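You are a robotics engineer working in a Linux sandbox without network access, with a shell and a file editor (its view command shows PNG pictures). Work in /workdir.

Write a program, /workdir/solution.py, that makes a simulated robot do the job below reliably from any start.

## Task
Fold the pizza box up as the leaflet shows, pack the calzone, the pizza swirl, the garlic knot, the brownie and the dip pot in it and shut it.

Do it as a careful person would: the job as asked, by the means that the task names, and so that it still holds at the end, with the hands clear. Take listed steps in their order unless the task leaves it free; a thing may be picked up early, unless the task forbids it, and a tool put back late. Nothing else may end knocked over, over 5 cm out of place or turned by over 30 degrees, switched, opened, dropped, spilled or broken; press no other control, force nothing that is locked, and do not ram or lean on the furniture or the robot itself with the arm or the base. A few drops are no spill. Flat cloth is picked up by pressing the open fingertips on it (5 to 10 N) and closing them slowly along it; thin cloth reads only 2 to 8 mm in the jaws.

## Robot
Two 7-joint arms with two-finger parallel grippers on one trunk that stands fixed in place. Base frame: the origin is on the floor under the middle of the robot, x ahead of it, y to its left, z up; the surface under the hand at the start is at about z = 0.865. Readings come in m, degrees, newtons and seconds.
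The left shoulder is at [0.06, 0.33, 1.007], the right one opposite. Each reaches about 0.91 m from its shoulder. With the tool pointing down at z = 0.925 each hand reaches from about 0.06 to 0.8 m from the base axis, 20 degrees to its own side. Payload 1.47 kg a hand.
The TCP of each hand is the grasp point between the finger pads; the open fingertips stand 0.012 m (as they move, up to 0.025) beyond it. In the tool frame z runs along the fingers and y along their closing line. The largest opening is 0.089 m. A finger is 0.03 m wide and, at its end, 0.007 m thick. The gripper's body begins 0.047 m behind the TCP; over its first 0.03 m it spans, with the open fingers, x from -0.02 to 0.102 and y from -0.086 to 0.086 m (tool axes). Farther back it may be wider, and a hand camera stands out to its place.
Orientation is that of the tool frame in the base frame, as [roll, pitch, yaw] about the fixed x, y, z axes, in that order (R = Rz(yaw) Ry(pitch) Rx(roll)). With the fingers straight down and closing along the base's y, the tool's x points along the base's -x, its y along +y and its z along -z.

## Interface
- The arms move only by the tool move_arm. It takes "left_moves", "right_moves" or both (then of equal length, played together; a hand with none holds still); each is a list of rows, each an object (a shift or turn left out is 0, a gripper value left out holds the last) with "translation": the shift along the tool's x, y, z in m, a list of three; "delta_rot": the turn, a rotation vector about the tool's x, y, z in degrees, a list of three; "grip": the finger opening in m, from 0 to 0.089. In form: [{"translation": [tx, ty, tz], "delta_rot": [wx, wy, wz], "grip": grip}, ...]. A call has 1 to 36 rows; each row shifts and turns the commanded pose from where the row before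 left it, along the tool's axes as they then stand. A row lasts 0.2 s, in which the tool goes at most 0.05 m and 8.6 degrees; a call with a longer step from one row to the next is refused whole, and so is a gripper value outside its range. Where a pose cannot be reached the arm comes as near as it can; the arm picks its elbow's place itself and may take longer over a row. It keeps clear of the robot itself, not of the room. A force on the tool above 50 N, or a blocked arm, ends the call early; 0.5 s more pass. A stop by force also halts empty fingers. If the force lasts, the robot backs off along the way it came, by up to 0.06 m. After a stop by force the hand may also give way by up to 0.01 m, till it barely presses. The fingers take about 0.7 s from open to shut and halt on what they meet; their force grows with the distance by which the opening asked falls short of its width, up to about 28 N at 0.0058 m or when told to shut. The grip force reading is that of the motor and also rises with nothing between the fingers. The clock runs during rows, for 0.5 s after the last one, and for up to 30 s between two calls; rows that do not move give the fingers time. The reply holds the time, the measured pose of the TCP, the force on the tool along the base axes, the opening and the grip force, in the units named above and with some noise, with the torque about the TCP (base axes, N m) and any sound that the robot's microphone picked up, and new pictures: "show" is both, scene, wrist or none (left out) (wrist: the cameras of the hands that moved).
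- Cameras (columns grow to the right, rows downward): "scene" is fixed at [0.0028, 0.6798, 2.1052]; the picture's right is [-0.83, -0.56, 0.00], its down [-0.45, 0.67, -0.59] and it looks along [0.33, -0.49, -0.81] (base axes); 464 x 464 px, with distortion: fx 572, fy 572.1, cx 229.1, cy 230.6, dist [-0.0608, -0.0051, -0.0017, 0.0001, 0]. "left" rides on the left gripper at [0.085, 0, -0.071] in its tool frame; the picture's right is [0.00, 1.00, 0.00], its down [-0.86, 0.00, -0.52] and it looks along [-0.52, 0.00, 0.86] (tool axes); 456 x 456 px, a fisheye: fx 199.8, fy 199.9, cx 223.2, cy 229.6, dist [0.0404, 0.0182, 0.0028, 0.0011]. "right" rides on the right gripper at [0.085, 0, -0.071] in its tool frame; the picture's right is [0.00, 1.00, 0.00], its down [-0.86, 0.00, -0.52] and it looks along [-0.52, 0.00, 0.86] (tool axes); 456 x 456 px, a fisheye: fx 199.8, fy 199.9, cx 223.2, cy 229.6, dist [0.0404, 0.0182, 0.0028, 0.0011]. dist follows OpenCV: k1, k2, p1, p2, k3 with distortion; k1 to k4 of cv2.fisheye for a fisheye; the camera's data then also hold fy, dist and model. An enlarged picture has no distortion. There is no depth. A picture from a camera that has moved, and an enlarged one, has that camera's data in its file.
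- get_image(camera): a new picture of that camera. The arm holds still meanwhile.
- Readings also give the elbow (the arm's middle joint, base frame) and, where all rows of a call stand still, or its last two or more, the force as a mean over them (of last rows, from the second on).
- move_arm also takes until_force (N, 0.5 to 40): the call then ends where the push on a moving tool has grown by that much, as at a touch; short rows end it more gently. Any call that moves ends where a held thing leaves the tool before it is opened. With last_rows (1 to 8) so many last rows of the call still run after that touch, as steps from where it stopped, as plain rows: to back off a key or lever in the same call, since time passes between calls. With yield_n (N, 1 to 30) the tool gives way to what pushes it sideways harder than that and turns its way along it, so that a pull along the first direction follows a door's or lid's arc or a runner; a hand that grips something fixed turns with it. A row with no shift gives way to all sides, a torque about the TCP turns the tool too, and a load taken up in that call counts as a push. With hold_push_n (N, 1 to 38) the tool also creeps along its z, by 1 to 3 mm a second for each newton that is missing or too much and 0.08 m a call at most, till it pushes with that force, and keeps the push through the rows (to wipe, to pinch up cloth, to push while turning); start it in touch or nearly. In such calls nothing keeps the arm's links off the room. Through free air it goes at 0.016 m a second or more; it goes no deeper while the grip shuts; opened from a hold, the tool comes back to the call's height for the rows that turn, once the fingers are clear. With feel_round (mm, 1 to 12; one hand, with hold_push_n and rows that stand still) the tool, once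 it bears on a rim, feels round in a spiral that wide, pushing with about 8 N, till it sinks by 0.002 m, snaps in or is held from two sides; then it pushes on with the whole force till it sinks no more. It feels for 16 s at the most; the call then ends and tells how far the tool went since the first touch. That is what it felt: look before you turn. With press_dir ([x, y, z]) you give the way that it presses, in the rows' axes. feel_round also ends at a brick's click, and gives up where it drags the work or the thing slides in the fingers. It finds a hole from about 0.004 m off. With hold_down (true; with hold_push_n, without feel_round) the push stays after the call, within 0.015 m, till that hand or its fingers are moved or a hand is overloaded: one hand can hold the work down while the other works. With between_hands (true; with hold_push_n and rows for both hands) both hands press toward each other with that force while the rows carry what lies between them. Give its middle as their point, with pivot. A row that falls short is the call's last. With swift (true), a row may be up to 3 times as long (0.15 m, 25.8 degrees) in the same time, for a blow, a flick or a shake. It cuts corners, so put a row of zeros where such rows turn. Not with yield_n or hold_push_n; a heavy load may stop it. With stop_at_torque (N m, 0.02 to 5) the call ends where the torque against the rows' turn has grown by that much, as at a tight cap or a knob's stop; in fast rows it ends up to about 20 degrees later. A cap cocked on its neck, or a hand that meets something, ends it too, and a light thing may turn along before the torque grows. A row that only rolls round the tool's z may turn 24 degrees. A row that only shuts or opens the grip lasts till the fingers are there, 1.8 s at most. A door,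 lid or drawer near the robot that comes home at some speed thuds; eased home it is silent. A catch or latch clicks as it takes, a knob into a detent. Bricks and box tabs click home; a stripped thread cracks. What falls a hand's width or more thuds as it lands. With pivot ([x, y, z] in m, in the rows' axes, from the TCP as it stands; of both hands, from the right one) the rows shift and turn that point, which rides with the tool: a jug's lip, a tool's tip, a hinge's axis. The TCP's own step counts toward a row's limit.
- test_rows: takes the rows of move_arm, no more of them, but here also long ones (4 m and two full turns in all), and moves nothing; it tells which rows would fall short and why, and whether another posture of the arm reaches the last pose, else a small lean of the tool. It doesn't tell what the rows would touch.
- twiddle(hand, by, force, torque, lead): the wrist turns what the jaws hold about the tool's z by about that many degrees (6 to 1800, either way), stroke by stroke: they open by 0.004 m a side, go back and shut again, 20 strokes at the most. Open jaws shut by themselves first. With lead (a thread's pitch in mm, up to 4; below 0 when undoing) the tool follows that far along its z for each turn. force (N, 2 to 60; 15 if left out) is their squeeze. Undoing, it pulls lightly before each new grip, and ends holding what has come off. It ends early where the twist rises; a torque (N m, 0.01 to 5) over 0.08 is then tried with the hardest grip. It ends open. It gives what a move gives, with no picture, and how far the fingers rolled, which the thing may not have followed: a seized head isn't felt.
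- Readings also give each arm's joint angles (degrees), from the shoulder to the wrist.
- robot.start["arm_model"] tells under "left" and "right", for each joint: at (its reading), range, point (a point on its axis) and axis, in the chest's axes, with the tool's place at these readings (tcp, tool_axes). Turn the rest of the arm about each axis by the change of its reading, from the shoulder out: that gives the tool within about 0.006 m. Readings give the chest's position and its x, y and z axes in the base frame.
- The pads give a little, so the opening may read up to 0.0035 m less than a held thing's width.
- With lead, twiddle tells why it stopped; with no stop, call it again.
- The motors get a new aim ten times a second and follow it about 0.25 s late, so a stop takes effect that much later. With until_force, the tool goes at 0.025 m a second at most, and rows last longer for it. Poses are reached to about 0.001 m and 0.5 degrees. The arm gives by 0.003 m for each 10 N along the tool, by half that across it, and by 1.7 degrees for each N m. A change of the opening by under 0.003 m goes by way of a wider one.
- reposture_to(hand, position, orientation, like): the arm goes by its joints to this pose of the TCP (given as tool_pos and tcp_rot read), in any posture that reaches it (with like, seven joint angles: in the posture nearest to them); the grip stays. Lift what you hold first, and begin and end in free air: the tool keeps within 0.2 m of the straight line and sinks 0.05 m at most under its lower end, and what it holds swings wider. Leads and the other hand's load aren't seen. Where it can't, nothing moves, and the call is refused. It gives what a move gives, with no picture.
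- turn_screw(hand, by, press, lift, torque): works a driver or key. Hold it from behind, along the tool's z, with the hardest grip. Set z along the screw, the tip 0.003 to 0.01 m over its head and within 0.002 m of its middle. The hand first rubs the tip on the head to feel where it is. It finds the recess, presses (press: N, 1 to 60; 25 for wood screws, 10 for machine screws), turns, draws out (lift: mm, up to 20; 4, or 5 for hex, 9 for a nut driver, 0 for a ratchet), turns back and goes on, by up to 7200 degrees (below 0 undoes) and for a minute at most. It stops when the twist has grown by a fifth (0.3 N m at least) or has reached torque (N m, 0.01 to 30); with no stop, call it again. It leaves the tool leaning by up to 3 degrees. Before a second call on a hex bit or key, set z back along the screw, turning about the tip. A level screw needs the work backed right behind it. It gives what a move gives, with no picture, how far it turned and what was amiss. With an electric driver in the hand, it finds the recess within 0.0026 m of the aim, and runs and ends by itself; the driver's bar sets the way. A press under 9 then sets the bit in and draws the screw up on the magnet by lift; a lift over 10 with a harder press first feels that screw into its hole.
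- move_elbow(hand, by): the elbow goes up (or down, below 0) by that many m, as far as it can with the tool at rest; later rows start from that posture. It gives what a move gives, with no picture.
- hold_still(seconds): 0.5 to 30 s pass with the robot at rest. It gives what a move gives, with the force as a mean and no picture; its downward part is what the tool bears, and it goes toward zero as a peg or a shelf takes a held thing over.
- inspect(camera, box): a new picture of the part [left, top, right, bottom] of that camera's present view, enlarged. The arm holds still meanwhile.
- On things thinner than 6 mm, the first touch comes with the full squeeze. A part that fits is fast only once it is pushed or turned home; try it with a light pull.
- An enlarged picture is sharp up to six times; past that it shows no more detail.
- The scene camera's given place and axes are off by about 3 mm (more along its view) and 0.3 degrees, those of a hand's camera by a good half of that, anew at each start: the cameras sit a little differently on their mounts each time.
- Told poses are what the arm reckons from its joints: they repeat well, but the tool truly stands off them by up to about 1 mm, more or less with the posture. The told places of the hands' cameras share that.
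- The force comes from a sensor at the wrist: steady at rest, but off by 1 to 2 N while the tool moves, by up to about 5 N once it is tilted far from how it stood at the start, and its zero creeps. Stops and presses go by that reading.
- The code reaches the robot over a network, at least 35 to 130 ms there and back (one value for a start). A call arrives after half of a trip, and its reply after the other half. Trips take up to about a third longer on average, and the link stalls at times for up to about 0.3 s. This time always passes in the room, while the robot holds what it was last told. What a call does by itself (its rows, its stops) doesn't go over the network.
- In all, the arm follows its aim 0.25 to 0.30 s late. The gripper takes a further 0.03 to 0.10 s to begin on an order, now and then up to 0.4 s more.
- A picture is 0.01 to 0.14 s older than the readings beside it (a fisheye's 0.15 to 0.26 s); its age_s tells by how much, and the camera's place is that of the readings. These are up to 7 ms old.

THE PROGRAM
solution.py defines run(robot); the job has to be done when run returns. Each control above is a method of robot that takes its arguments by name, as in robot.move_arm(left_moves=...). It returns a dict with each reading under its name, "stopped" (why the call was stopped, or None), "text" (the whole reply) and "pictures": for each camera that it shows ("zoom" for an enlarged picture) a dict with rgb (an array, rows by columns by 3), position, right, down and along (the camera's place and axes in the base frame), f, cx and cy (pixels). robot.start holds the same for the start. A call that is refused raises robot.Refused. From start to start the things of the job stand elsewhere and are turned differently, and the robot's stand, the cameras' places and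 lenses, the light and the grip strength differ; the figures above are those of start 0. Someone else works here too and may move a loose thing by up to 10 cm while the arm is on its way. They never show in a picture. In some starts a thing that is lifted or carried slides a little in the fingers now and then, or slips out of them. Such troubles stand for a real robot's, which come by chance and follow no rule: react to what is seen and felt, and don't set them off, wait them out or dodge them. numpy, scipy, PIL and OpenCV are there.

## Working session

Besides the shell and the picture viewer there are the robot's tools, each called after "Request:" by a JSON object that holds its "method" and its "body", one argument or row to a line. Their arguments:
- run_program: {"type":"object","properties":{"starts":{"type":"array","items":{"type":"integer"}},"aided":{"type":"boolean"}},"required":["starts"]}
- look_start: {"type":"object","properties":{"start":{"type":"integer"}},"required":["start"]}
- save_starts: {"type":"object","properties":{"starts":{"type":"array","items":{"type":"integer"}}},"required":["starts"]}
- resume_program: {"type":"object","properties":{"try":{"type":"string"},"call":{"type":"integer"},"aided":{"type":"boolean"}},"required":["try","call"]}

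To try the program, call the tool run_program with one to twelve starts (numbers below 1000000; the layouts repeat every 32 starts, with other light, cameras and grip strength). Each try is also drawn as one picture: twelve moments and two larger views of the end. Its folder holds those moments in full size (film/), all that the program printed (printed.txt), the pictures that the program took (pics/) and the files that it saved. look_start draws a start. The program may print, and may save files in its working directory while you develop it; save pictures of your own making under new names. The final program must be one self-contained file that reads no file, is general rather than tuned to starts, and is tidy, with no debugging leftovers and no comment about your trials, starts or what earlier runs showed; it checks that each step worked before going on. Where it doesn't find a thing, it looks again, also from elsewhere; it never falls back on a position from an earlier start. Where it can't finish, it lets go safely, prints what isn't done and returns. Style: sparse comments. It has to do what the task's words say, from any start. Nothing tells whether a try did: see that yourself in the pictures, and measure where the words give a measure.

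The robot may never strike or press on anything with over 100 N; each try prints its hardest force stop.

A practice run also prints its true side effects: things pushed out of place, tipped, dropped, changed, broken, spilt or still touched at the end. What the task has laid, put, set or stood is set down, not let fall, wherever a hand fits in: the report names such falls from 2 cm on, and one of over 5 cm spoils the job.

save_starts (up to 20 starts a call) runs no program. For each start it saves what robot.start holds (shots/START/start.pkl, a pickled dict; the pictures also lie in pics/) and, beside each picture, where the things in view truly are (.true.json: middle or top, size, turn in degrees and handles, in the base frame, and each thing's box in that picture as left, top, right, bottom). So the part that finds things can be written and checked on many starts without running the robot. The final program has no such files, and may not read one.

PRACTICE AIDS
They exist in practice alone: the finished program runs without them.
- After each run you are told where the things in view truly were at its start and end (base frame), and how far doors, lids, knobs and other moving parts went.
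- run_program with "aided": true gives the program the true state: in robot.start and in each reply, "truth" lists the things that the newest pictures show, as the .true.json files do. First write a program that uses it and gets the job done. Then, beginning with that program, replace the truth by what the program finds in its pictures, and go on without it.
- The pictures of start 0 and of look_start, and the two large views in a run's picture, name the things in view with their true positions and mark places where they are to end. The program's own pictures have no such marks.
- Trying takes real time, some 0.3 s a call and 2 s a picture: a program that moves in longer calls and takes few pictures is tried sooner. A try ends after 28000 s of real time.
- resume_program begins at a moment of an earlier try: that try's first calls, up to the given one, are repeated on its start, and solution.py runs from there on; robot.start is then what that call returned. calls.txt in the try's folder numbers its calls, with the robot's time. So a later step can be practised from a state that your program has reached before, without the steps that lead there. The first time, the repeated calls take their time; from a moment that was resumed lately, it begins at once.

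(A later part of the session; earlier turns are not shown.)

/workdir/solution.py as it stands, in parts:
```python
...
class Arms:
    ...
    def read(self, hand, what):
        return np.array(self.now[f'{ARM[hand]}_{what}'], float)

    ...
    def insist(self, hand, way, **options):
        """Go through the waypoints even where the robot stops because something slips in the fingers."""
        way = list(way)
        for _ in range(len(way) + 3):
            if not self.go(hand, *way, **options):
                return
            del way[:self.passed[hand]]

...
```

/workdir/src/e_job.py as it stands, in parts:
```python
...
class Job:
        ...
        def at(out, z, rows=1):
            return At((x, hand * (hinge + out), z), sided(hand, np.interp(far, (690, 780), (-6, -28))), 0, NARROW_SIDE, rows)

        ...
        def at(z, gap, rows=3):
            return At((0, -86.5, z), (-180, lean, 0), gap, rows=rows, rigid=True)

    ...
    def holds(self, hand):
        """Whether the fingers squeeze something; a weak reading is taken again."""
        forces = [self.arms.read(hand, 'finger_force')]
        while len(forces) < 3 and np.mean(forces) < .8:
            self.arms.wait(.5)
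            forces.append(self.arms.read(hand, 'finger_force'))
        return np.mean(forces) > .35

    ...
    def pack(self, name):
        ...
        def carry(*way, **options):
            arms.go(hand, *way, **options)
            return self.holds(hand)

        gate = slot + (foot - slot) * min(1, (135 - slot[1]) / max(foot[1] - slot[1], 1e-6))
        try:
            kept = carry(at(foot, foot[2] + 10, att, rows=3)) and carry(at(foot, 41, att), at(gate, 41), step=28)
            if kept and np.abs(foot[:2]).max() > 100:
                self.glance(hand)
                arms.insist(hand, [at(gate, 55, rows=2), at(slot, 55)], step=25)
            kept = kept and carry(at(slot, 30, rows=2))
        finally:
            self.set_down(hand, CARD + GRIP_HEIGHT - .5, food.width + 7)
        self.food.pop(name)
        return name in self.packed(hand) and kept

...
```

```bash
cd /workdir; cat runs/068_start135/printed.txt | head -40; ls runs/068_start135/pics | wc -l; ls runs/068_start135/pics | tail -100 | head -50; cat src/c_wfood.py
```

```text
342
499_right.json
499_right.png
500_right.json
500_right.png
503_left.json
503_left.png
505_left.json
505_left.png
507_left.json
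507_left.png
509_left.json
509_left.png
517_left.json
517_left.png
518_right.json
518_right.png
522_left.json
522_left.png
524_left.json
524_left.png
526_left.json
526_left.png
528_left.json
528_left.png
536_left.json
536_left.png
537_right.json
537_right.png
540_left.json
540_left.png
542_left.json
542_left.png
544_left.json
544_left.png
546_left.json
546_left.png
555_left.json
555_left.png
556_right.json
556_right.png
559_left.json
559_left.png
561_left.json
561_left.png
563_left.json
563_left.png
565_left.json
565_left.png
574_right.json
574_right.png

# ---------------------------------------------------------------- the food

# height: where the outline shows; shape: its power as a superellipse; squeeze: how far the jaws go past its width.
Food = namedtuple('Food', 'length width height shape tone spread squeeze')
FOODS = {
    'calzone': Food(64, 40, 8, 2.6, (-.6, 2.3, .29, .02), (.9, .65, .17, .07), 3),
    'pizza swirl': Food(48, 48, 12, 2, (-.55, 2.8, .07, .085), (.8, 1.2, .48, .135), 4.3),
    'garlic knot': Food(43, 43, 13, 2, (-.5, 1.48, .32, .03), (2, .7, .16, .05), 3.7),
    'brownie': Food(42, 42, 18, 8, (-1.1, .76, -.27, .02), (.75, .8, .14, .15), 3.5),
    'dip pot': Food(47, 47, 20, 2, (-.6, .1, 1.25, .1), (1, .6, .75, .5), 3.5),
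}
Sighting = namedtuple('Sighting', 'point yaw match')
BOARD, CARD = 12, 3


def beyond_outline(food, yaw, dx, dy):
    """About how far points lie outside a food's outline, and past which of its four sides."""
    u, v = (dx * cos(yaw) + dy * sin(yaw)) / food.length, (dy * cos(yaw) - dx * sin(yaw)) / food.width
    out = ((np.abs(u) ** food.shape + np.abs(v) ** food.shape) ** (1 / food.shape) - .5) * food.width
    return out, 2 * (u > v) + (u > -v)


def outline_score(like, food, yaw, step):
    """How well each place fits a food: alike inside its outline, and less so past each side."""
    ticks = np.arange(-int(44 / step), int(44 / step) + 1) * step
    out, sides = beyond_outline(food, yaw, ticks[:, None], ticks)
    slope = -out * np.exp(-(out / 3.5) ** 2)
    score = cv2.filter2D(like, -1, (out < -2) / (out < -2).sum())
    for side in range(4):
        inner, outer = np.maximum(slope, 0) * (sides == side), np.maximum(-slope, 0) * (sides == side)
        drop = np.maximum(cv2.filter2D(like, -1, inner / inner.sum() - outer / outer.sum()), 0)
        score *= (drop / (drop + .15)) ** .25
    return score


def fit_outline(like, grid, food, middle, yaws):
    """The middle and yaw, near a rough middle, that part the food best from what is round it."""
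    near = np.linalg.norm(grid - middle, axis=-1) < food.length / 2 + 22
    like, (dx, dy, _) = like[near], (grid[near] - middle).T

    def contrast(x, y, yaw):
        out = beyond_outline(food, yaw, dx - x, dy - y)[0]
        inside = np.clip(.5 - out / 3, 0, 1)
        ring = np.clip(.5 - (out - 8) / 3, 0, 1) - inside
        return like @ (inside / inside.sum() - ring / ring.sum())

    best = max(((0, 0, yaw) for yaw in yaws), key=lambda p: contrast(*p))
    for size in (2, 2, 1, 1, .5):
        steps = np.stack(np.meshgrid(*[(0, -size, size)] * 3), -1).reshape(-1, 3) * (1, 1, 3)
        best = max(best + steps, key=lambda p: contrast(*p))
    return middle + (*best[:2], 0), best[2]


def food_features(tones, step):
    tones = cv2.GaussianBlur(tones, (0, 0), 1 / step)
    green = cv2.GaussianBlur(tones[..., 2], (0, 0), 2.5 / step)
    speckle = np.sqrt(cv2.GaussianBlur((tones[..., 2] - green) ** 2, (0, 0), 3 / step))
    return np.dstack([tones[..., :2], green, speckle])


def find_food(view, window, support, known=(), step=1.5):
    """name: sighting, for each food that shows in the window (x0, x1, y0, y1) if it lies at that height.

    Less evidence will do for a food where it is known to have been.
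    """
    tones, grid, seen = view.plan(view.clear_tones(), TABLE + support + 17, *window, step)
    features = food_features(tones, step)
    fits = {}
    for name, food in FOODS.items():
        like = seen / (1 + (((features - food.tone) / food.spread) ** 2).sum(-1) ** 2)
        yaws = range(0, 180 if food.length > food.width else 90 if food.shape > 2 else 1, 15)
        score = np.max([outline_score(like.astype(np.float32), food, yaw, step) for yaw in yaws], 0)
        if name in known:
            score[np.linalg.norm(grid - known[name].point, axis=-1) < 25] *= 1.25
        fits[name] = score, like, yaws
    found, free = {}, seen.copy()
    while fits:
        name = max(fits, key=lambda n: (fits[n][0] * free).max())
        score, like, yaws = fits.pop(name)
        best = np.unravel_index((score * free).argmax(), free.shape)
        if (score * free)[best] < .42:
            break
        middle, yaw = fit_outline(like, grid, FOODS[name], grid[best], yaws)
        found[name] = Sighting(at_height(view.eye, middle, support + FOODS[name].height), yaw, score[best])
        free &= np.linalg.norm(grid - middle, axis=-1) > 36
    return found


def board_round(view, food, sighting):
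    """Whether a food lies on the serving board, and the points near it that have the board's colour."""
    x, y, _ = sighting.point
    tones, grid, seen = view.plan(view.clear_tones(), TABLE + BOARD, x - 60, x + 60, y - 60, y + 60, 2)
    out = beyond_outline(food, sighting.yaw, grid[..., 0] - x, grid[..., 1] - y)[0]
    warm, near = cv2.GaussianBlur(tones[..., 1], (0, 0), 1.2) > .9, seen & (out > 6)
    return warm[near & (out < 16)].mean() > .47, grid[warm & near & (out < 28)]


def at_height(eye, point, z):
    """Where the line of sight through a point is z above the table."""
    return eye + (point - eye) * (TABLE + z - eye[2]) / (point[2] - eye[2])


def crossing(eye_a, point_a, eye_b, point_b):
    """The point of the first line of sight that is nearest to the second, and how far the two miss each other."""
    a, b = np.linalg.lstsq(np.c_[point_a - eye_a, eye_b - point_b], eye_b - eye_a, rcond=None)[0]
    on_a, on_b = eye_a + a * (point_a - eye_a), eye_b + b * (point_b - eye_b)
    return on_a, np.linalg.norm(on_a - on_b)
```

```bash
cd /workdir; ls runs/068_start135/pics | sed -n '50,140p' | grep png | tr '\n' ' '; cat tools/mont.py | head -30; cat src/d_arms.py
```

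```text
130_right.png 143_left.png 144_right.png 151_left.png 152_right.png 168_left.png 169_right.png 173_left.png 176_left.png 178_left.png 189_left.png 196_left.png 197_left.png 202_right.png 205_right.png 213_right.png 221_right.png 222_right.png 227_left.png 229_left.png 237_left.png 244_left.png 245_left.png 249_left.png 251_left.png 260_left.png 266_left.png 267_left.png 270_left.png 272_left.png 281_left.png 288_left.png 289_left.png 291_left.png 293_left.png 295_left.png 298_left.png 307_left.png 308_right.png 311_left.png 313_left.png 315_left.png 318_left.png 326_left.png 327_right.png 330_left.png import sys
from PIL import Image, ImageDraw
def mont(files, out, cols=4, size=None, labels=None):
    ims=[Image.open(f).convert('RGB') if isinstance(f,str) else Image.fromarray(f) for f in files]
    if size: ims=[i.resize((size,int(size*i.height/i.width)),Image.LANCZOS) for i in ims]
    w=max(i.width for i in ims);h=max(i.height for i in ims)
    rows=(len(ims)+cols-1)//cols
    M=Image.new('RGB',(w*cols,h*rows))
    for k,i in enumerate(ims):
        M.paste(i,((k%cols)*w,(k//cols)*h))
        lab=labels[k] if labels else (files[k].split('/')[-1] if isinstance(files[k],str) else str(k))
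        ImageDraw.Draw(M).text(((k%cols)*w+3,(k//cols)*h+3),lab,fill=(255,255,0))
    M.save(out)
if __name__=='__main__':
    out=sys.argv[1];cols=int(sys.argv[2]);size=int(sys.argv[3]);mont(sys.argv[4:],out,cols,size or None)

# ---------------------------------------------------------------- the arms

NARROW_SIDE = (-15.2, 0, 0)
REACH = 628


def attitude(yaw, lean_x, lean_y):
    """The fingers down and turned by yaw, with the hand's body then leaning toward x and y."""
    return Rotation.from_rotvec(np.radians([-lean_y, lean_x, 0])).as_matrix() @ rot(Z, yaw) @ np.diag([-1., 1, -1])


def attitude_of(R, hand):
    up = -R[:, 2]
    lean = unit(up[:2]) * np.degrees(np.arccos(np.clip(up[2], -1, 1)))
    level = R @ np.diag([-1., 1, -1])
    level = (attitude(0, *lean) @ np.diag([-1., 1, -1])).T @ level
    yaw, lowest = np.degrees(np.arctan2(level[1, 0], level[0, 0])), -35 if hand == LEFT else -335
    return vec((yaw - lowest) % 360 + lowest, *lean)


def shoulder(hand):
    return vec(60, 330 * hand, 1007)


def stretch(hand, tcp, R):
    """The way from the shoulder to the wrist."""
    back = tcp - 247 * R[:, 2] - shoulder(hand)
    return back - 76 * unit(back - (back @ R[:, 2]) * R[:, 2])


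def elbow_rise(way):
    """How steeply the upper arm stands while the elbow is straight above that way."""
    length = np.linalg.norm(way)
    return np.degrees(np.arccos(np.clip((length ** 2 - 34700) / (595 * length), -1, 1)) + np.arcsin(way[2] / length))


def elbow_side(way):
    """How far to the right of its shoulder the elbow's housing reaches."""
    return unit(way[:2]) @ (71, -298 * cos(elbow_rise(way))) + 40


Aim = namedtuple('Aim', 'tcp att gap rows')


def eased(hand, point, att, spot, elbow_room):
    """The attitude with as much more lean as the arm's reach and the room for its elbow call for."""
    att, home = vec(*att), vec(0, *unit((shoulder(hand) - point)[:2]))
    for _ in range(36):
        R = attitude(*att)
        way = stretch(hand, point - R @ spot, R)
        if np.linalg.norm(way) > REACH:
            att += home
        elif hand == RIGHT and elbow_side(way) > elbow_room and way[1] > 0 and att[1] < 24:
            att[1] += 1
        else:
            break
    return att


class At:
    """A waypoint in the box frame for a spot of the fingertips (off, in tool axes from their middle).

    The fingertips' lowest corner stays at or above floor. A rigid waypoint keeps its attitude
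    however awkward that is for the arm.
    """

    def __init__(self, point, att, gap=0, off=(0, 0, 0), rows=1, floor=-np.inf, rigid=False):
        self.point, self.att, self.gap, self.off = vec(*point), vec(*att), gap, vec(*off)
        self.rows, self.floor, self.rigid = rows, floor, rigid

    def resolve(self, hand, frame, elbow_room=np.inf):
        point, spot = to_world(frame, self.point), fingertip(self.gap) * Z + self.off
        att = vec(self.att[0] + frame[2], *(rot(Z, frame[2]) @ vec(*self.att[1:], 0))[:2])
        if not self.rigid:
            att = eased(hand, point, att, spot, elbow_room)
        R = attitude(*att)
        lowest = (point - R @ self.off)[2] - 15.2 * abs(R[2, 0]) - (self.gap / 2 + 6.5) * abs(R[2, 1])
        return Aim(point - R @ spot + Z * max(0, TABLE + self.floor - lowest), att, self.gap, self.rows)


class Arms:
    def __init__(self, robot):
        self.robot, self.now = robot, robot.start
        self.frame, self.elbow_room = vec(0, 0, 0), 115
        self.aims, self.passed, self.pressing, self.clicks = {}, {}, {}, 0
        for hand in ARM:
            self.settle(hand)

    def read(self, hand, what):
        return np.array(self.now[f'{ARM[hand]}_{what}'], float)

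    def tool(self, hand):
        R = Rotation.from_euler('xyz', self.read(hand, 'tcp_rot'), degrees=True).as_matrix()
        return self.read(hand, 'tool_pos') * 1000, R

    def gap(self, hand):
        return float(self.read(hand, 'finger_gap')) * 1000

    def tip(self, hand, off=(0, 0, 0)):
        tcp, R = self.tool(hand)
        return to_local(self.frame, tcp + R @ (vec(0, 0, fingertip(self.gap(hand))) + off))

    def settle(self, hand):
        """Go on from where the hand really is."""
        tcp, R = self.tool(hand)
        self.aims[hand] = Aim(tcp, attitude_of(R, hand), None, 1)

    def rows(self, hand, way, step):
        last, rows = self.aims[hand], []
        tcp, R = last.tcp, attitude(*last.att)
        for index, aim in enumerate(way):
            aim = aim.resolve(hand, self.frame, self.elbow_room) if isinstance(aim, At) else aim
            shift, turn = aim.tcp - last.tcp, aim.att - last.att
            n = max(aim.rows, int(np.ceil(max(np.linalg.norm(shift) / step, np.linalg.norm(turn) / 7.5) - 1e-6)))
            for share in np.arange(1, n + 1) / n:
                here = Aim(last.tcp + shift * share, last.att + turn * share, aim.gap, 1)
                R1 = attitude(*here.att)
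                row = {'translation': (R.T @ (here.tcp - tcp) / 1000).tolist(),
                       'delta_rot': np.degrees(Rotation.from_matrix(R.T @ R1).as_rotvec()).tolist()}
                if aim.gap is not None:
                    row['grip'] = min(aim.gap / 1000, .089)
                rows.append((row, here, index))
                tcp, R = here.tcp, R1
            last = aim
        return rows

    def move(self, ways, step=45, **options):
        """Play waypoints for one hand or both. Returns why the robot stopped early, if it did."""
        for hand in ways:
            if hand in self.pressing:
                self.settle(hand)
                self.move({hand: [self.aims[hand]._replace(tcp=self.aims[hand].tcp - 30 * self.pressing.pop(hand), rows=2)]})
                self.settle(hand)
            free = np.linalg.norm(self.read(hand, 'force')) < 1.5
            if free and np.linalg.norm(self.tool(hand)[0] - self.aims[hand].tcp) > 2:
                self.settle(hand)
        plans = {hand: self.rows(hand, way, step) for hand, way in ways.items()}
        count = max(map(len, plans.values()))
        for plan in plans.values():
            plan += [({}, *plan[-1][1:])] * (count - len(plan))
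        for i in range(0, count, 36):
            moves = {f'{ARM[hand]}_moves': [row for row, _, _ in plan[i:i + 36]] for hand, plan in plans.items()}
            self.now = self.robot.move_arm(**moves, **options)
            for hand, plan in plans.items():
                self.aims[hand] = plan[i:i + 36][-1][1]
            self.clicks += self.now['text'].count('click')
            stopped = self.now['stopped']
            astray = 'out of reach' in self.now['text'] and any(
                np.linalg.norm(self.tool(hand)[0] - self.aims[hand].tcp) > 12 for hand in plans)
            if stopped or astray:
                row = re.search(r'in row (\d+)', stopped or '')
                for hand, plan in plans.items():
                    self.settle(hand)
                    self.passed[hand] = plan[min(i + int(row[1]) - 1, count - 1) if row else i][2]
                if stopped and ('left the tool' in stopped or 'until_force' in options):
                    return stopped
                raise Failed(stopped or 'a pose was out of reach')
        return None

    def go(self, hand, *way, **options):
        return self.move({hand: way}, **options)

    def insist(self, hand, way, **options):
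        """Go through the waypoints even where the robot stops because something slips in the fingers."""
        way = list(way)
        for _ in range(len(way) + 3):
            if not self.go(hand, *way, **options):
                return
            del way[:self.passed[hand]]

    def rise(self, hand, height):
        """The aim straight above the hand at which its fingertips are at least that high."""
        aim, spot = self.aims[hand], fingertip(self.gap(hand)) * Z
        tip = aim.tcp + attitude(*aim.att) @ spot
        tip[2] = max(tip[2] + 25 * (hand in self.pressing), TABLE + height)
        att = eased(hand, tip, aim.att, spot, self.elbow_room)
        return Aim(tip - attitude(*att) @ spot, att, None, 1)

    def over(self, hand, point, height):
        """Up to height, across, and down to the waypoint."""
        above = At((*point.point[:2], max(point.point[2], height)), point.att, point.gap, point.off)
        return [self.rise(hand, height), above, point]

    def unwind(self, hand, slack=14):
        """Put the elbow back on top and the last joint in its range; left alone, the joints wind up."""
        joints, (tcp, R) = self.read(hand, 'joint angles'), self.tool(hand)
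        yaw, *lean = attitude_of(R, hand)
        way = stretch(hand, tcp, R)
        swing = -hand * np.degrees(np.arctan2(way[1], way[0]))
        if abs(joints[2]) > slack or abs(swing - 180 + hand * yaw - joints[6]) > 120:
            turn = max(hand * yaw, 60)
            like = [swing, 80 - elbow_rise(way), 0, joints[3], 0, joints[5], swing - 180 + turn]
            angles = Rotation.from_matrix(attitude(hand * turn, *lean)).as_euler('xyz', degrees=True)
            with suppress(self.robot.Refused):
                self.now = self.robot.reposture_to(hand=ARM[hand], position=(tcp / 1000).tolist(),
                                                   orientation=angles.tolist(), like=[float(a) for a in like])
            self.settle(hand)

    def close(self, hand, waypoint):
        """Close the fingers in one stroke, and wait till they have stopped seeking their place."""
        aim = waypoint.resolve(hand, self.frame, self.elbow_room)
        self.go(hand, aim._replace(gap=None), aim)
        gaps = [self.gap(hand)]
        while len(gaps) < 3 or len(gaps) < 9 and np.ptp(gaps[-3:]) > .5:
            self.wait(.5)
            gaps.append(self.gap(hand))

    def press(self, hand, force, bias=(0, 0)):
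        """Bear down and keep the push; the slant toward the shoulder cancels the arm's sideways give."""
        tcp, R = self.tool(hand)
        way = .4 * vec(*unit((shoulder(hand) - tcp)[:2]), 0) - Z + rot(Z, self.frame[2]) @ vec(*bias, 0)
        self.now = self.robot.move_arm(**{f'{ARM[hand]}_moves': [{}] * 4}, hold_push_n=force, hold_down=True,
                                       press_dir=(R.T @ unit(way)).tolist())
        self.settle(hand)
        self.pressing[hand] = way

    def wait(self, seconds):
        self.now = self.robot.hold_still(seconds=seconds)
```

```bash
cd /workdir; python tools/mont.py /tmp/m.png 2 684 runs/068_start135/pics/288_left.png runs/068_start135/pics/289_left.png runs/068_start135/pics/307_left.png runs/068_start135/pics/308_right.png; for r in 125 127 128 132 133; do echo "-- $r"; grep -v ^STATE runs/068_start$r/log.txt | grep -B14 "CHECK FAILED" | grep "!!\|CHECK\|^==" | cut -c1-200; done
```

```text
-- 125
#143 t387 L(36,396,24)a(176,0,0)F(0,0,0)g37f0.1 box(2,0,0) cal(9,398,23) !! stopped in row 3 (left hand): the held thing left the tool
#146 t390 L(37,396,18)a(176,0,0)F(-1,0,0)g37f0.2 box(2,0,0) cal(8,398,23) !! touch 
   CHECK FAILED
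-- 127
#173 t444 L(-29,351,27)a(180,0,0)F(-1,0,4)g43f0.3 box(0,0,0) piz(-29,351,21)t1 wall103 !! stopped in row 1 (left hand): the held thing left the tool
   CHECK FAILED
#241 t543 L(-59,146,44)a(180,0,0)F(-1,-1,0)g38f0.0 box(0,0,0) bro(-71,256,10) wall104 !! stopped in row 13 (left hand): the held thing left the tool
   CHECK FAILED
-- 128
== 9 crease the left wing
#104 t296 L(202,144,-1)a(270,-6,0)F(0,0,0)g0 box(1,-2,1) !! touch 
   CHECK FAILED
-- 132
#139 t382 L(55,271,16)a(186,0,0)F(0,0,0)g39f1.4 box(1,0,0) cal(55,270,23) !! stopped in row 2 (left hand): the held thing left the tool
#147 t394 L(30,135,22)a(271,0,0)F(0,0,0)g37f0.1 box(1,0,0) cal(40,142,11) !! touch 
   CHECK FAILED
-- 133
== 15 pack the brownie
#215 t498 L(-158,297,31)a(186,0,0)F(0,0,1)g55f0.7 box(1,0,0) bro(-128,346,22) wall101 !! touch 
   CHECK FAILED
```

View /tmp/m.png

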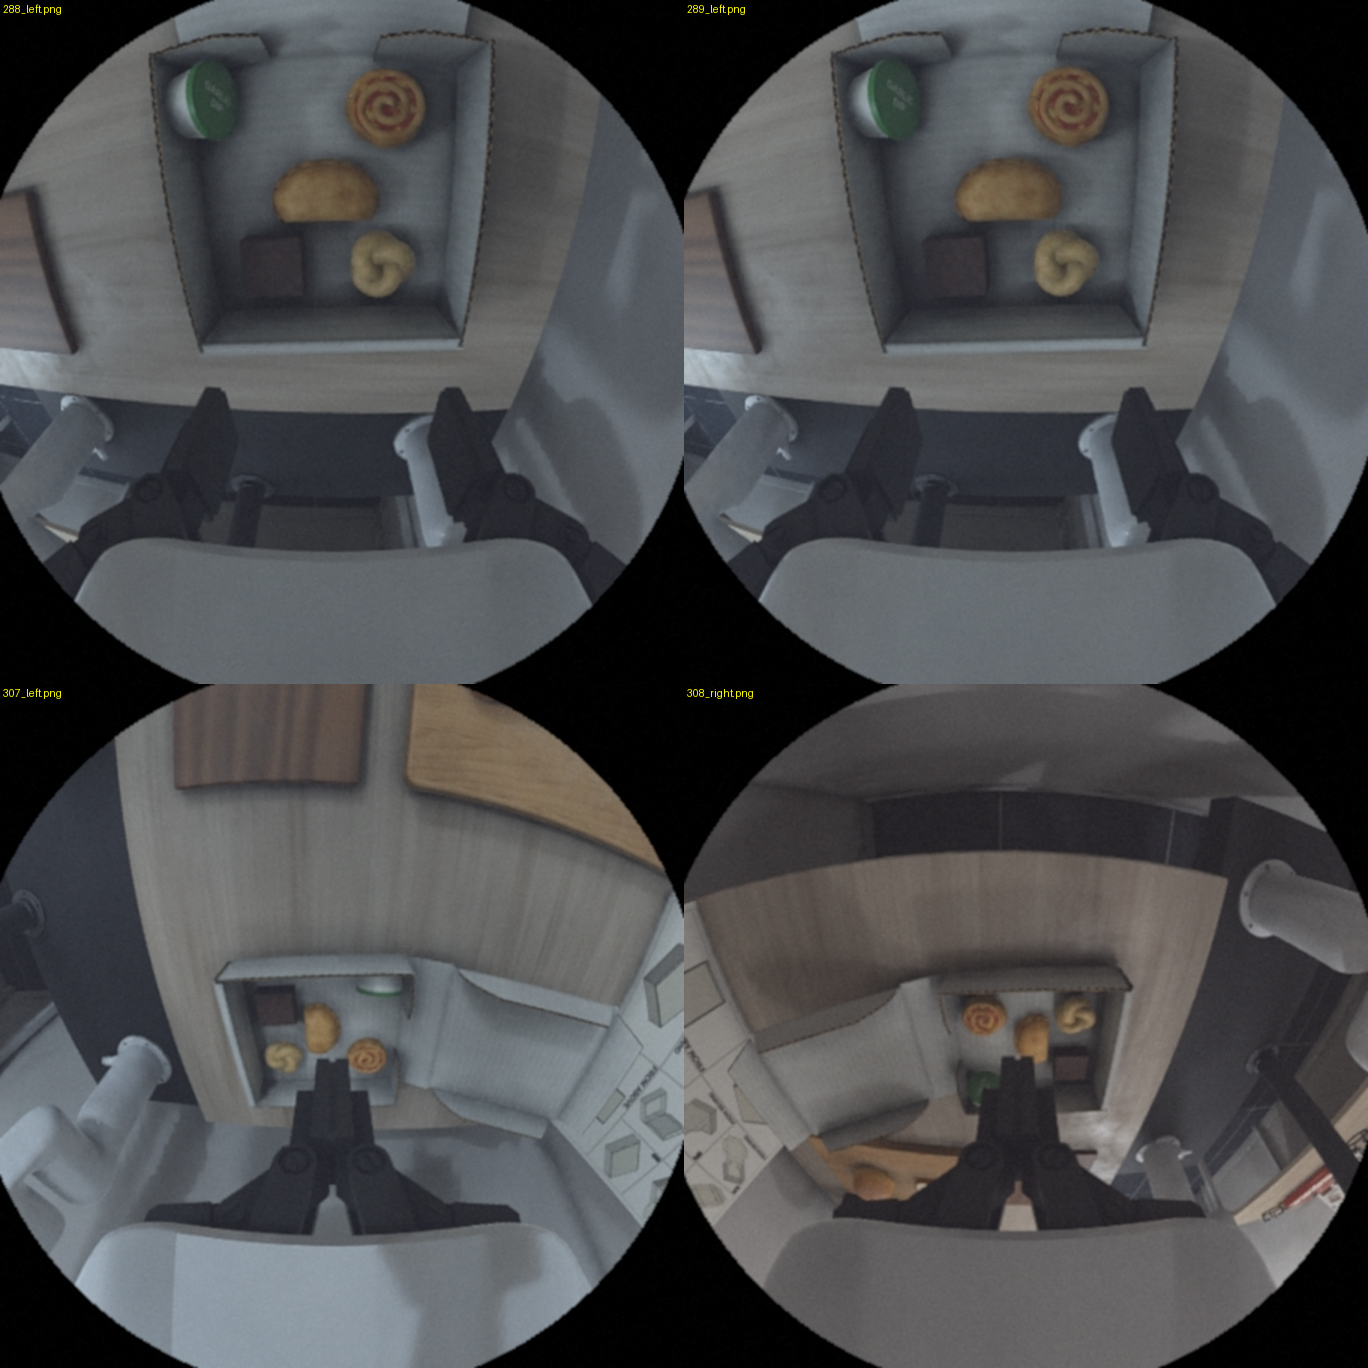

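```bash
cd /workdir; cp -r src dev/src_068; python - <<'E'
p='src/e_job.py';s=open(p).read()
a="""                arms.insist(hand, [at(gate, 55, rows=2), at(slot, 55)], step=25)
            kept = kept and carry(at(slot, 30, rows=2))
"""
b="""                arms.insist(hand, [at(gate, 55, rows=2), at(slot, 55)], step=25)
                kept = self.holds(hand)
            kept = kept and carry(at(slot, 30, rows=2))
"""
assert a in s
open(p,'w').write(s.replace(a,b))
E
./mk final; wc solution.py; cat src/z_run.py; sed -n 313,342p src/e_job.py; python -c "import ast;ast.parse(open('solution.py').read())"; grep -n "open(\|pickle\|truth" solution.py
```

```text
 1352  8135 64075 solution.py


def run(robot):
    job = Job(robot)
    left = [('find the box', job.survey), *job.steps()]
    while left and job.attempt(left[0][1]):
        del left[0]
    job.let_go()
    print('Not done: ' + ', '.join(name for name, _ in left) if left else 'The box is folded, packed and shut.')
        arms.unwind(RIGHT, 5)
        arms.go(RIGHT, wing(rest, 30, 60), wing(rest, 30, rows=3), wing(rest, rows=4))
        arms.go(RIGHT, *[wing(a) for a in (5, *range(10, 81, 10), 88) if a > rest])
        arms.go(LEFT, *arms.over(LEFT, flap(bent, 130, 50), 200))
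        arms.go(LEFT, flap(bent, 52, 50, 4), flap(bent, rows=5))
        arms.go(LEFT, *[flap(max(a, bent)) for a in (*range(10, 71, 10), 76, 82, 88)])
        arms.wait(6)
        arms.go(LEFT, *[flap(a) for a in (80, 70, 60, 52)], flap(52, 52, 30, 3), flap(52, 130, 30, 3))
        arms.go(RIGHT, *[wing(a) for a in (80, 70, 60, 50, 42)], wing(42, 30, rows=4), wing(42, 30, 70, 3))

    def raise_lid(self):
        with self.guarded():
            self.crease_lid()
        self.angles.update(back=30, lid=0, flap=50)
        self.look_at_open_box()
        return self.angles['flap'] > 35

    def look_at_open_box(self):
        self.look(('back', 0, 70), ('lid', -20, 30), ('flap', 0, 100), height=200)

    def shift(self, x, inside, *needs):
        """Slide the box square to the table near x, at least so far inside its front edge.

        For each need (from X, to X, Y) nothing else may stand nearer than Y on the box's left.
        """
        x = np.clip(x, self.front_edge + inside, self.front_edge + 225)
        ahead, aside = (self.things - (x, 0)).T
        free = [aside[(ahead > first) & (ahead < last)].min(initial=np.inf) - room for first, last, room in needs]
        return self.slide(vec(x, min(max(-175, self.right_edge + 200), *free), 0))
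```

Request:
{"method": "run_program", "body": {
  "starts": [136,137,138,139,140,141,142,143,144,145,146,147]
}}

```text
start 136: the program ran to its end; ended at 648 s after 298 calls; force stops 0; side effects: none; picture: runs/069_start136/film.png
truly, at the start (base frame, m): pizza box middle [0.46, -0.071, 0.866], turned -89.0 degrees; calzone middle [0.336, 0.144, 0.888], turned 167.0 degrees; pizza box inside top [0.462, -0.071, 0.868], turned -89.0 degrees; pizza swirl middle [0.342, 0.303, 0.886], turned 77.0 degrees; garlic knot middle [0.42, 0.277, 0.888], turned 77.0 degrees; brownie middle [0.396, 0.202, 0.887], turned 77.0 degrees; dip pot middle [0.318, 0.227, 0.888], turned 77.0 degrees; pizza box left side middle [0.459, 0.039, 0.866], turned to 0.0 degrees (shut 90.0, open 0.0); pizza box back wall middle [0.576, -0.07, 0.866], turned to -0.0 degrees (shut 90.0, open 0.0); pizza box front wall middle [0.344, -0.073, 0.866], turned to -0.0 degrees (shut 90.0, open 0.0); pizza box left back ear middle [0.574, 0.041, 0.866], turned to 0.0 degrees (shut 90.0, open 0.0); pizza box left front ear middle [0.341, 0.038, 0.866], turned to -0.0 degrees (shut 90.0, open 0.0); pizza box wall top middle [0.317, -0.073, 0.866], turned to -0.0 degrees (shut 90.0, open 0.0); pizza box right side middle [0.462, -0.182, 0.866], turned to 0.0 degrees (shut 90.0, open 0.0); serving board middle [0.358, 0.214, 0.871], turned 73.0 degrees; pizza box inner wall middle [0.29, -0.074, 0.866], turned to 0.0 degrees (shut 90.0, open 0.0)
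truly, at the end (base frame, m): pizza box right lid wing middle [0.431, -0.233, 0.894], turned to 95.9 degrees (shut 90.0, open 0.0); pizza box left lid wing middle [0.434, -0.072, 0.894], turned to 93.5 degrees (shut 90.0, open 0.0); pizza box right side middle [0.427, -0.24, 0.891], turned to 89.5 degrees (shut 90.0, open 0.0); pizza box left side middle [0.43, -0.067, 0.891], turned to 89.9 degrees (shut 90.0, open 0.0); pizza box lid middle [0.436, -0.153, 0.912], turned to 94.0 degrees (shut 90.0, open 0.0); pizza box wall top middle [0.34, -0.151, 0.915], turned to 83.5 degrees (shut 90.0, open 0.0); pizza box back wall middle [0.521, -0.155, 0.891], turned to 87.5 degrees (shut 90.0, open 0.0); pizza box inner wall middle [0.344, -0.151, 0.892], turned to 95.6 degrees (shut 90.0, open 0.0); pizza box front wall middle [0.337, -0.151, 0.891], turned to 89.4 degrees (shut 90.0, open 0.0); serving board middle [0.358, 0.214, 0.871], turned 73.0 degrees; slice of bread middle [0.595, 0.24, 0.893], turned -80.0 degrees; wooden board middle [0.685, 0.22, 0.876], turned -2.0 degrees; bread roll middle [0.745, 0.21, 0.91]
truly, parts that move: pizza box left side turns from 90 (shut) to 0 (open) degrees: 0 at the start, 0 to 157.9 on the way, 89.9 at the end; pizza box back wall turns from 90 (shut) to 0 (open) degrees: -0 at the start, -0.3 to 90.5 on the way, 87.5 at the end; pizza box front wall turns from 90 (shut) to 0 (open) degrees: -0 at the start, -0 to 90.5 on the way, 89.4 at the end; pizza box left back ear turns from 90 (shut) to 0 (open) degrees: 0 at the start, -69.1 to 153.7 on the way, 89.4 at the end; pizza box left front ear turns from 90 (shut) to 0 (open) degrees: -0 at the start, -69.1 to 155.3 on the way, 89.6 at the end; pizza box wall top turns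 from 90 (shut) to 0 (open) degrees: -0 at the start, -0 to 92 on the way, 83.5 at the end; pizza box right side turns from 90 (shut) to 0 (open) degrees: 0 at the start, 0 to 158.6 on the way, 89.5 at the end; pizza box inner wall turns from 90 (shut) to 0 (open) degrees: 0 at the start, 0 to 109.2 on the way, 95.6 at the end
The box is folded, packed and shut.

start 137: the program ran to its end; ended at 623 s after 268 calls; force stops 0; side effects: none; picture: runs/069_start137/film.png
truly, at the start (base frame, m): pizza box middle [0.507, -0.07, 0.866], turned -82.0 degrees; calzone middle [0.394, 0.334, 0.888], turned 3.0 degrees; pizza box inside top [0.509, -0.07, 0.868], turned -82.0 degrees; pizza swirl middle [0.434, 0.18, 0.886], turned -87.0 degrees; garlic knot middle [0.352, 0.182, 0.888], turned -87.0 degrees; brownie middle [0.353, 0.26, 0.887], turned -87.0 degrees; dip pot middle [0.435, 0.26, 0.888], turned -87.0 degrees; pizza box front wall middle [0.392, -0.087, 0.866], turned to -0.0 degrees (shut 90.0, open 0.0); pizza box wall top middle [0.365, -0.091, 0.866], turned to -0.0 degrees (shut 90.0, open 0.0); pizza box inner wall middle [0.339, -0.095, 0.866], turned to 0.0 degrees (shut 90.0, open 0.0); pizza box left front ear middle [0.375, 0.022, 0.866], turned to -0.0 degrees (shut 90.0, open 0.0); serving board middle [0.393, 0.26, 0.871], turned -91.0 degrees; pizza box right front ear middle [0.407, -0.197, 0.866], turned to -0.0 degrees (shut 90.0, open 0.0); pizza box left side middle [0.491, 0.039, 0.866], turned to 0.0 degrees (shut 90.0, open 0.0); pizza box right side middle [0.523, -0.18, 0.866], turned to 0.0 degrees (shut 90.0, open 0.0); pizza box back wall middle [0.622, -0.054, 0.866], turned to -0.0 degrees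 (shut 90.0, open 0.0)
truly, at the end (base frame, m): pizza box inside top [0.478, -0.1, 0.868], turned -91.0 degrees; pizza box right lid wing middle [0.479, -0.181, 0.892], turned to 94.8 degrees (shut 90.0, open 0.0); pizza box left lid wing middle [0.483, -0.02, 0.892], turned to 94.1 degrees (shut 90.0, open 0.0); pizza box right side middle [0.474, -0.186, 0.891], turned to 90.4 degrees (shut 90.0, open 0.0); pizza box left side middle [0.479, -0.014, 0.891], turned to 90.0 degrees (shut 90.0, open 0.0); pizza box lid middle [0.484, -0.1, 0.911], turned to 94.6 degrees (shut 90.0, open 0.0); pizza box wall top middle [0.388, -0.098, 0.915], turned to 83.1 degrees (shut 90.0, open 0.0); pizza box back wall middle [0.569, -0.102, 0.891], turned to 87.5 degrees (shut 90.0, open 0.0); pizza box inner wall middle [0.392, -0.098, 0.892], turned to 95.9 degrees (shut 90.0, open 0.0); pizza box lid flap middle [0.396, -0.098, 0.888], turned to 85.1 degrees (shut 90.0, open 0.0); pizza box front wall middle [0.385, -0.098, 0.891], turned to 89.4 degrees (shut 90.0, open 0.0); serving board middle [0.393, 0.26, 0.871], turned -91.0 degrees; slice of bread middle [0.645, 0.29, 0.893], turned -80.0 degrees; wooden board middle [0.735, 0.27, 0.876], turned -2.0 degrees; bread roll middle [0.795, 0.26, 0.91]
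truly, parts that move: pizza box front wall turns from 90 (shut) to 0 (open) degrees: -0 at the start, -0 to 90.5 on the way, 89.4 at the end; pizza box wall top turns from 90 (shut) to 0 (open) degrees: -0 at the start, -0 to 92.4 on the way, 83.1 at the end; pizza box inner wall turns from 90 (shut) to 0 (open) degrees: 0 at the start, 0 to 109.2 on the way, 95.9 at the end; pizza box left front ear turns from 90 (shut) to 0 (open) degrees: -0 at the start, -69.1 to 155.1 on the way, 89.6 at the end; pizza box right front ear turns from 90 (shut) to 0 (open) degrees: -0 at the start, -70.5 to 155.4 on the way, 89.6 at the end; pizza box left side turns from 90 (shut) to 0 (open) degrees: 0 at the start, 0 to 157.9 on the way, 90 at the end; pizza box right side turns from 90 (shut) to 0 (open) degrees: 0 at the start, 0 to 158.3 on the way, 90.4 at the end; pizza box back wall turns from 90 (shut) to 0 (open) degrees: -0 at the start, -0.4 to 90.5 on the way, 87.5 at the end
The box is folded, packed and shut.

start 138: the program ran to its end; ended at 656 s after 285 calls; force stops 0; side effects: none; picture: runs/069_start138/film.png
truly, at the start (base frame, m): pizza box middle [0.481, -0.191, 0.866], turned -99.0 degrees; calzone middle [0.394, 0.072, 0.888], turned -162.0 degrees; pizza box inside top [0.482, -0.191, 0.868], turned -99.0 degrees; pizza swirl middle [0.318, 0.212, 0.886], turned 108.0 degrees; garlic knot middle [0.398, 0.23, 0.888], turned 108.0 degrees; brownie middle [0.416, 0.154, 0.887], turned 108.0 degrees; dip pot middle [0.337, 0.134, 0.888], turned 108.0 degrees; pizza box front wall middle [0.366, -0.172, 0.866], turned to -0.0 degrees (shut 90.0, open 0.0); pizza box wall top middle [0.339, -0.168, 0.866], turned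 to -0.0 degrees (shut 90.0, open 0.0); pizza box left front ear middle [0.382, -0.063, 0.866], turned to -0.0 degrees (shut 90.0, open 0.0); pizza box inner wall middle [0.313, -0.163, 0.866], turned to 0.0 degrees (shut 90.0, open 0.0); serving board middle [0.377, 0.144, 0.871], turned 104.0 degrees; pizza box left side middle [0.498, -0.081, 0.866], turned to 0.0 degrees (shut 90.0, open 0.0); pizza box right front ear middle [0.347, -0.281, 0.866], turned to -0.0 degrees (shut 90.0, open 0.0); pizza box right side middle [0.463, -0.3, 0.866], turned to 0.0 degrees (shut 90.0, open 0.0); slice of bread middle [0.595, 0.19, 0.893], turned -80.0 degrees
truly, at the end (base frame, m): pizza box left lid wing middle [0.442, -0.098, 0.894], turned to 93.6 degrees (shut 90.0, open 0.0); pizza box right lid wing middle [0.435, -0.259, 0.894], turned to 94.7 degrees (shut 90.0, open 0.0); pizza box left side middle [0.438, -0.092, 0.891], turned to 90.0 degrees (shut 90.0, open 0.0); pizza box right side middle [0.431, -0.265, 0.891], turned to 90.6 degrees (shut 90.0, open 0.0); pizza box lid middle [0.441, -0.179, 0.913], turned to 93.4 degrees (shut 90.0, open 0.0); pizza box wall top middle [0.346, -0.175, 0.915], turned to 84.6 degrees (shut 90.0, open 0.0); pizza box back wall middle [0.527, -0.182, 0.891], turned to 87.4 degrees (shut 90.0, open 0.0); pizza box lid flap middle [0.354, -0.175, 0.892], turned to 86.3 degrees (shut 90.0, open 0.0); pizza box inner wall middle [0.35, -0.175, 0.892], turned to 94.5 degrees (shut 90.0, open 0.0); pizza box front wall middle [0.343, -0.175, 0.891], turned to 89.4 degrees (shut 90.0, open 0.0); serving board middle [0.377, 0.144, 0.871], turned 104.0 degrees; slice of bread middle [0.595, 0.19, 0.893], turned -80.0 degrees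; wooden board middle [0.685, 0.17, 0.876], turned -2.0 degrees; bread roll middle [0.745, 0.16, 0.91]
truly, parts that move: pizza box front wall turns from 90 (shut) to 0 (open) degrees: -0 at the start, -0 to 90.5 on the way, 89.4 at the end; pizza box wall top turns from 90 (shut) to 0 (open) degrees: -0 at the start, -0 to 92.5 on the way, 84.6 at the end; pizza box left front ear turns from 90 (shut) to 0 (open) degrees: -0 at the start, -66.6 to 155 on the way, 89.6 at the end; pizza box inner wall turns from 90 (shut) to 0 (open) degrees: 0 at the start, 0 to 109.5 on the way, 94.5 at the end; pizza box left side turns from 90 (shut) to 0 (open) degrees: 0 at the start, 0 to 157.2 on the way, 90 at the end; pizza box right front ear turns from 90 (shut) to 0 (open) degrees: -0 at the start, -69.9 to 157.8 on the way, 89.6 at the end; pizza box right side turns from 90 (shut) to 0 (open) degrees: 0 at the start, 0 to 158.1 on the way, 90.6 at the end; pizza box left back ear turns from 90 (shut) to 0 (open) degrees: 0 at the start, -66.6 to 154.2 on the way, 89.4 at the end
The box is folded, packed and shut.

start 139: the program ran to its end; ended at 584 s after 262 calls; force stops 0; side effects: none; picture: runs/069_start139/film.png
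truly, at the start (base frame, m): pizza box middle [0.474, -0.239, 0.866], turned -66.0 degrees; calzone middle [0.406, 0.126, 0.888], turned 2.0 degrees; pizza box inside top [0.475, -0.238, 0.868], turned -66.0 degrees; pizza swirl middle [0.442, -0.029, 0.886], turned -88.0 degrees; garlic knot middle [0.36, -0.024, 0.888], turned -88.0 degrees; brownie middle [0.363, 0.054, 0.887], turned -88.0 degrees; dip pot middle [0.445, 0.051, 0.888], turned -88.0 degrees; pizza box front wall middle [0.368, -0.285, 0.866], turned to -0.0 degrees (shut 90.0, open 0.0); pizza box wall top middle [0.343, -0.296, 0.866], turned to -0.0 degrees (shut 90.0, open 0.0); pizza box inner wall middle [0.318, -0.307, 0.866], turned to -0.0 degrees (shut 90.0, open 0.0); pizza box left front ear middle [0.322, -0.185, 0.866], turned to -0.0 degrees (shut 90.0, open 0.0); pizza box left side middle [0.429, -0.137, 0.866], turned to 0.0 degrees (shut 90.0, open 0.0); pizza box right front ear middle [0.411, -0.387, 0.866], turned to -0.0 degrees (shut 90.0, open 0.0); serving board middle [0.403, 0.053, 0.871], turned -92.0 degrees; pizza box right side middle [0.518, -0.34, 0.866], turned to 0.0 degrees (shut 90.0, open 0.0); pizza box back wall middle [0.58, -0.192, 0.866], turned to -0.0 degrees (shut 90.0, open 0.0)
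truly, at the end (base frame, m): pizza box inside top [0.435, -0.193, 0.868], turned -92.0 degrees; pizza box right lid wing middle [0.435, -0.273, 0.892], turned to 95.5 degrees (shut 90.0, open 0.0); pizza box left lid wing middle [0.44, -0.112, 0.892], turned to 94.5 degrees (shut 90.0, open 0.0); pizza box right side middle [0.43, -0.279, 0.891], turned to 91.5 degrees (shut 90.0, open 0.0); pizza box left side middle [0.435, -0.106, 0.891], turned to 89.9 degrees (shut 90.0, open 0.0); pizza box lid middle [0.44, -0.193, 0.911], turned to 94.6 degrees (shut 90.0, open 0.0); pizza box wall top middle [0.344, -0.19, 0.915], turned to 84.6 degrees (shut 90.0, open 0.0); pizza box back wall middle [0.525, -0.196, 0.891], turned to 87.5 degrees (shut 90.0, open 0.0); pizza box inner wall middle [0.348, -0.19, 0.892], turned to 94.5 degrees (shut 90.0, open 0.0); pizza box lid flap middle [0.353, -0.19, 0.888], turned to 85.1 degrees (shut 90.0, open 0.0); pizza box front wall middle [0.341, -0.19, 0.891], turned to 89.4 degrees (shut 90.0, open 0.0); serving board middle [0.403, 0.053, 0.871], turned -92.0 degrees; slice of bread middle [0.645, 0.14, 0.893], turned -80.0 degrees; wooden board middle [0.735, 0.12, 0.876], turned -2.0 degrees; bread roll middle [0.795, 0.11, 0.91]
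truly, parts that move: pizza box front wall turns from 90 (shut) to 0 (open) degrees: -0 at the start, -0 to 90.5 on the way, 89.4 at the end; pizza box wall top turns from 90 (shut) to 0 (open) degrees: -0 at the start, -0 to 93.6 on the way, 84.6 at the end; pizza box inner wall turns from 90 (shut) to 0 (open) degrees: -0 at the start, -0 to 109.7 on the way, 94.5 at the end; pizza box left front ear turns from 90 (shut) to 0 (open) degrees: -0 at the start, -68 to 155.9 on the way, 89.6 at the end; pizza box left side turns from 90 (shut) to 0 (open) degrees: 0 at the start, 0 to 157.6 on the way, 89.9 at the end; pizza box right front ear turns from 90 (shut) to 0 (open) degrees: -0 at the start, -70 to 158.8 on the way, 89.6 at the end; pizza box right side turns from 90 (shut) to 0 (open) degrees: 0 at the start, 0 to 158.2 on the way, 91.5 at the end; pizza box back wall turns from 90 (shut) to 0 (open) degrees: -0 at the start, -0.2 to 90.5 on the way, 87.5 at the end
The box is folded, packed and shut.

start 140: the program ran to its end; ended at 661 s after 292 calls; force stops 0; side effects: none; picture: runs/069_start140/film.png
truly, at the start (base frame, m): pizza box middle [0.551, -0.32, 0.866], turned -75.0 degrees; calzone middle [0.5, 0.069, 0.888], turned 19.0 degrees; pizza box inside top [0.552, -0.32, 0.868], turned -75.0 degrees; pizza swirl middle [0.58, -0.068, 0.886], turned -71.0 degrees; garlic knot middle [0.501, -0.088, 0.888], turned -71.0 degrees; brownie middle [0.48, -0.012, 0.887], turned -71.0 degrees; dip pot middle [0.56, 0.009, 0.888], turned -71.0 degrees; pizza box left front ear middle [0.409, -0.243, 0.866], turned to -0.0 degrees (shut 90.0, open 0.0); pizza box wall top middle [0.412, -0.356, 0.866], turned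 to -0.0 degrees (shut 90.0, open 0.0); pizza box front wall middle [0.439, -0.349, 0.866], turned to -0.0 degrees (shut 90.0, open 0.0); pizza box inner wall middle [0.386, -0.363, 0.866], turned to -0.0 degrees (shut 90.0, open 0.0); pizza box left side middle [0.523, -0.213, 0.866], turned to 0.0 degrees (shut 90.0, open 0.0); pizza box right front ear middle [0.465, -0.457, 0.866], turned to -0.0 degrees (shut 90.0, open 0.0); pizza box left back ear middle [0.634, -0.184, 0.866], turned to 0.0 degrees (shut 90.0, open 0.0); kitchen scale tare button middle [0.675, 0.451, 0.884], slid to -0.0 (shut 0.0, open 0.002); pizza box right side middle [0.578, -0.427, 0.866], turned to 0.0 degrees (shut 90.0, open 0.0)
truly, at the end (base frame, m): pizza box right lid wing middle [0.494, -0.333, 0.895], turned to 93.8 degrees (shut 90.0, open 0.0); pizza box left lid wing middle [0.501, -0.172, 0.895], turned to 94.9 degrees (shut 90.0, open 0.0); pizza box right side middle [0.489, -0.339, 0.891], turned to 89.3 degrees (shut 90.0, open 0.0); pizza box left side middle [0.497, -0.166, 0.891], turned to 89.8 degrees (shut 90.0, open 0.0); pizza box lid middle [0.5, -0.253, 0.913], turned to 93.3 degrees (shut 90.0, open 0.0); pizza box wall top middle [0.405, -0.248, 0.915], turned to 82.0 degrees (shut 90.0, open 0.0); pizza box back wall middle [0.586, -0.256, 0.891], turned to 87.4 degrees (shut 90.0, open 0.0); pizza box lid flap middle [0.413, -0.249, 0.893], turned to 86.4 degrees (shut 90.0, open 0.0); pizza box inner wall middle [0.409, -0.249, 0.892], turned to 97.1 degrees (shut 90.0, open 0.0); pizza box front wall middle [0.402, -0.248, 0.891], turned to 89.5 degrees (shut 90.0, open 0.0); serving board middle [0.519, -0.002, 0.871], turned -75.0 degrees; slice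 of bread middle [0.745, 0.09, 0.893], turned -80.0 degrees; wooden board middle [0.835, 0.07, 0.876], turned -2.0 degrees
truly, parts that move: pizza box left front ear turns from 90 (shut) to 0 (open) degrees: -0 at the start, -61.5 to 156.8 on the way, 89.6 at the end; pizza box wall top turns from 90 (shut) to 0 (open) degrees: -0 at the start, -0 to 93.5 on the way, 82 at the end; pizza box front wall turns from 90 (shut) to 0 (open) degrees: -0 at the start, -0 to 90.6 on the way, 89.5 at the end; pizza box inner wall turns from 90 (shut) to 0 (open) degrees: -0 at the start, -0 to 108.9 on the way, 97.1 at the end; pizza box left side turns from 90 (shut) to 0 (open) degrees: 0 at the start, 0 to 155.6 on the way, 89.8 at the end; pizza box right front ear turns from 90 (shut) to 0 (open) degrees: -0 at the start, -27.9 to 155.8 on the way, 89.6 at the end; pizza box left back ear turns from 90 (shut) to 0 (open) degrees: 0 at the start, -61.4 to 160.5 on the way, 89.4 at the end; kitchen scale tare button slides from 0 (shut) to 2 (open) mm: -0 at the start, -0 to -0 on the way, -0 at the end
The box is folded, packed and shut.

start 141: the program ran to its end; ended at 589 s after 264 calls; force stops 0; side effects: none; picture: runs/069_start141/film.png
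truly, at the start (base frame, m): pizza box middle [0.508, -0.215, 0.866], turned -75.0 degrees; calzone middle [0.466, 0.183, 0.888], turned 9.0 degrees; pizza box inside top [0.509, -0.214, 0.868], turned -75.0 degrees; pizza swirl middle [0.521, 0.034, 0.886], turned -81.0 degrees; garlic knot middle [0.439, 0.029, 0.888], turned -81.0 degrees; brownie middle [0.432, 0.106, 0.887], turned -81.0 degrees; dip pot middle [0.514, 0.113, 0.888], turned -81.0 degrees; pizza box left front ear middle [0.366, -0.138, 0.866], turned to -0.0 degrees (shut 90.0, open 0.0); pizza box left side middle [0.479, -0.108, 0.866], turned to 0.0 degrees (shut 90.0, open 0.0); pizza box front wall middle [0.396, -0.245, 0.866], turned to -0.0 degrees (shut 90.0, open 0.0); pizza box wall top middle [0.369, -0.252, 0.866], turned to -0.0 degrees (shut 90.0, open 0.0); pizza box inner wall middle [0.343, -0.259, 0.866], turned to -0.0 degrees (shut 90.0, open 0.0); pizza box right front ear middle [0.423, -0.352, 0.866], turned to -0.0 degrees (shut 90.0, open 0.0); serving board middle [0.472, 0.11, 0.871], turned -85.0 degrees; pizza box left back ear middle [0.59, -0.078, 0.866], turned to 0.0 degrees (shut 90.0, open 0.0); pizza box right side middle [0.536, -0.322, 0.866], turned to 0.0 degrees (shut 90.0, open 0.0)
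truly, at the end (base frame, m): pizza box left lid wing middle [0.439, -0.095, 0.894], turned to 94.7 degrees (shut 90.0, open 0.0); pizza box right lid wing middle [0.433, -0.256, 0.894], turned to 93.9 degrees (shut 90.0, open 0.0); pizza box left side middle [0.435, -0.089, 0.891], turned to 91.0 degrees (shut 90.0, open 0.0); pizza box right side middle [0.428, -0.261, 0.891], turned to 91.2 degrees (shut 90.0, open 0.0); pizza box lid middle [0.439, -0.176, 0.913], turned to 93.6 degrees (shut 90.0, open 0.0); pizza box wall top middle [0.343, -0.172, 0.915], turned to 85.4 degrees (shut 90.0, open 0.0); pizza box back wall middle [0.524, -0.179, 0.891], turned to 87.5 degrees (shut 90.0, open 0.0); pizza box lid flap middle [0.352, -0.172, 0.892], turned to 86.1 degrees (shut 90.0, open 0.0); pizza box inner wall middle [0.347, -0.172, 0.891], turned to 93.8 degrees (shut 90.0, open 0.0); pizza box front wall middle [0.34, -0.172, 0.891], turned to 89.4 degrees (shut 90.0, open 0.0); serving board middle [0.472, 0.11, 0.871], turned -85.0 degrees; slice of bread middle [0.695, 0.19, 0.893], turned -80.0 degrees
truly, parts that move: pizza box left front ear turns from 90 (shut) to 0 (open) degrees: -0 at the start, -69.7 to 155.1 on the way, 89.6 at the end; pizza box left side turns from 90 (shut) to 0 (open) degrees: 0 at the start, 0 to 158.1 on the way, 91 at the end; pizza box front wall turns from 90 (shut) to 0 (open) degrees: -0 at the start, -0 to 90.5 on the way, 89.4 at the end; pizza box wall top turns from 90 (shut) to 0 (open) degrees: -0 at the start, -0 to 92.5 on the way, 85.4 at the end; pizza box inner wall turns from 90 (shut) to 0 (open) degrees: -0 at the start, -0 to 110 on the way, 93.8 at the end; pizza box right front ear turns from 90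 (shut) to 0 (open) degrees: -0 at the start, -68.2 to 157.6 on the way, 89.6 at the end; pizza box left back ear turns from 90 (shut) to 0 (open) degrees: 0 at the start, -69.6 to 154.1 on the way, 89.5 at the end; pizza box right side turns from 90 (shut) to 0 (open) degrees: 0 at the start, 0 to 157.6 on the way, 91.2 at the end
The box is folded, packed and shut.

start 142: the program ran to its end; ended at 612 s after 272 calls; force stops 0; side effects: none; picture: runs/069_start142/film.png
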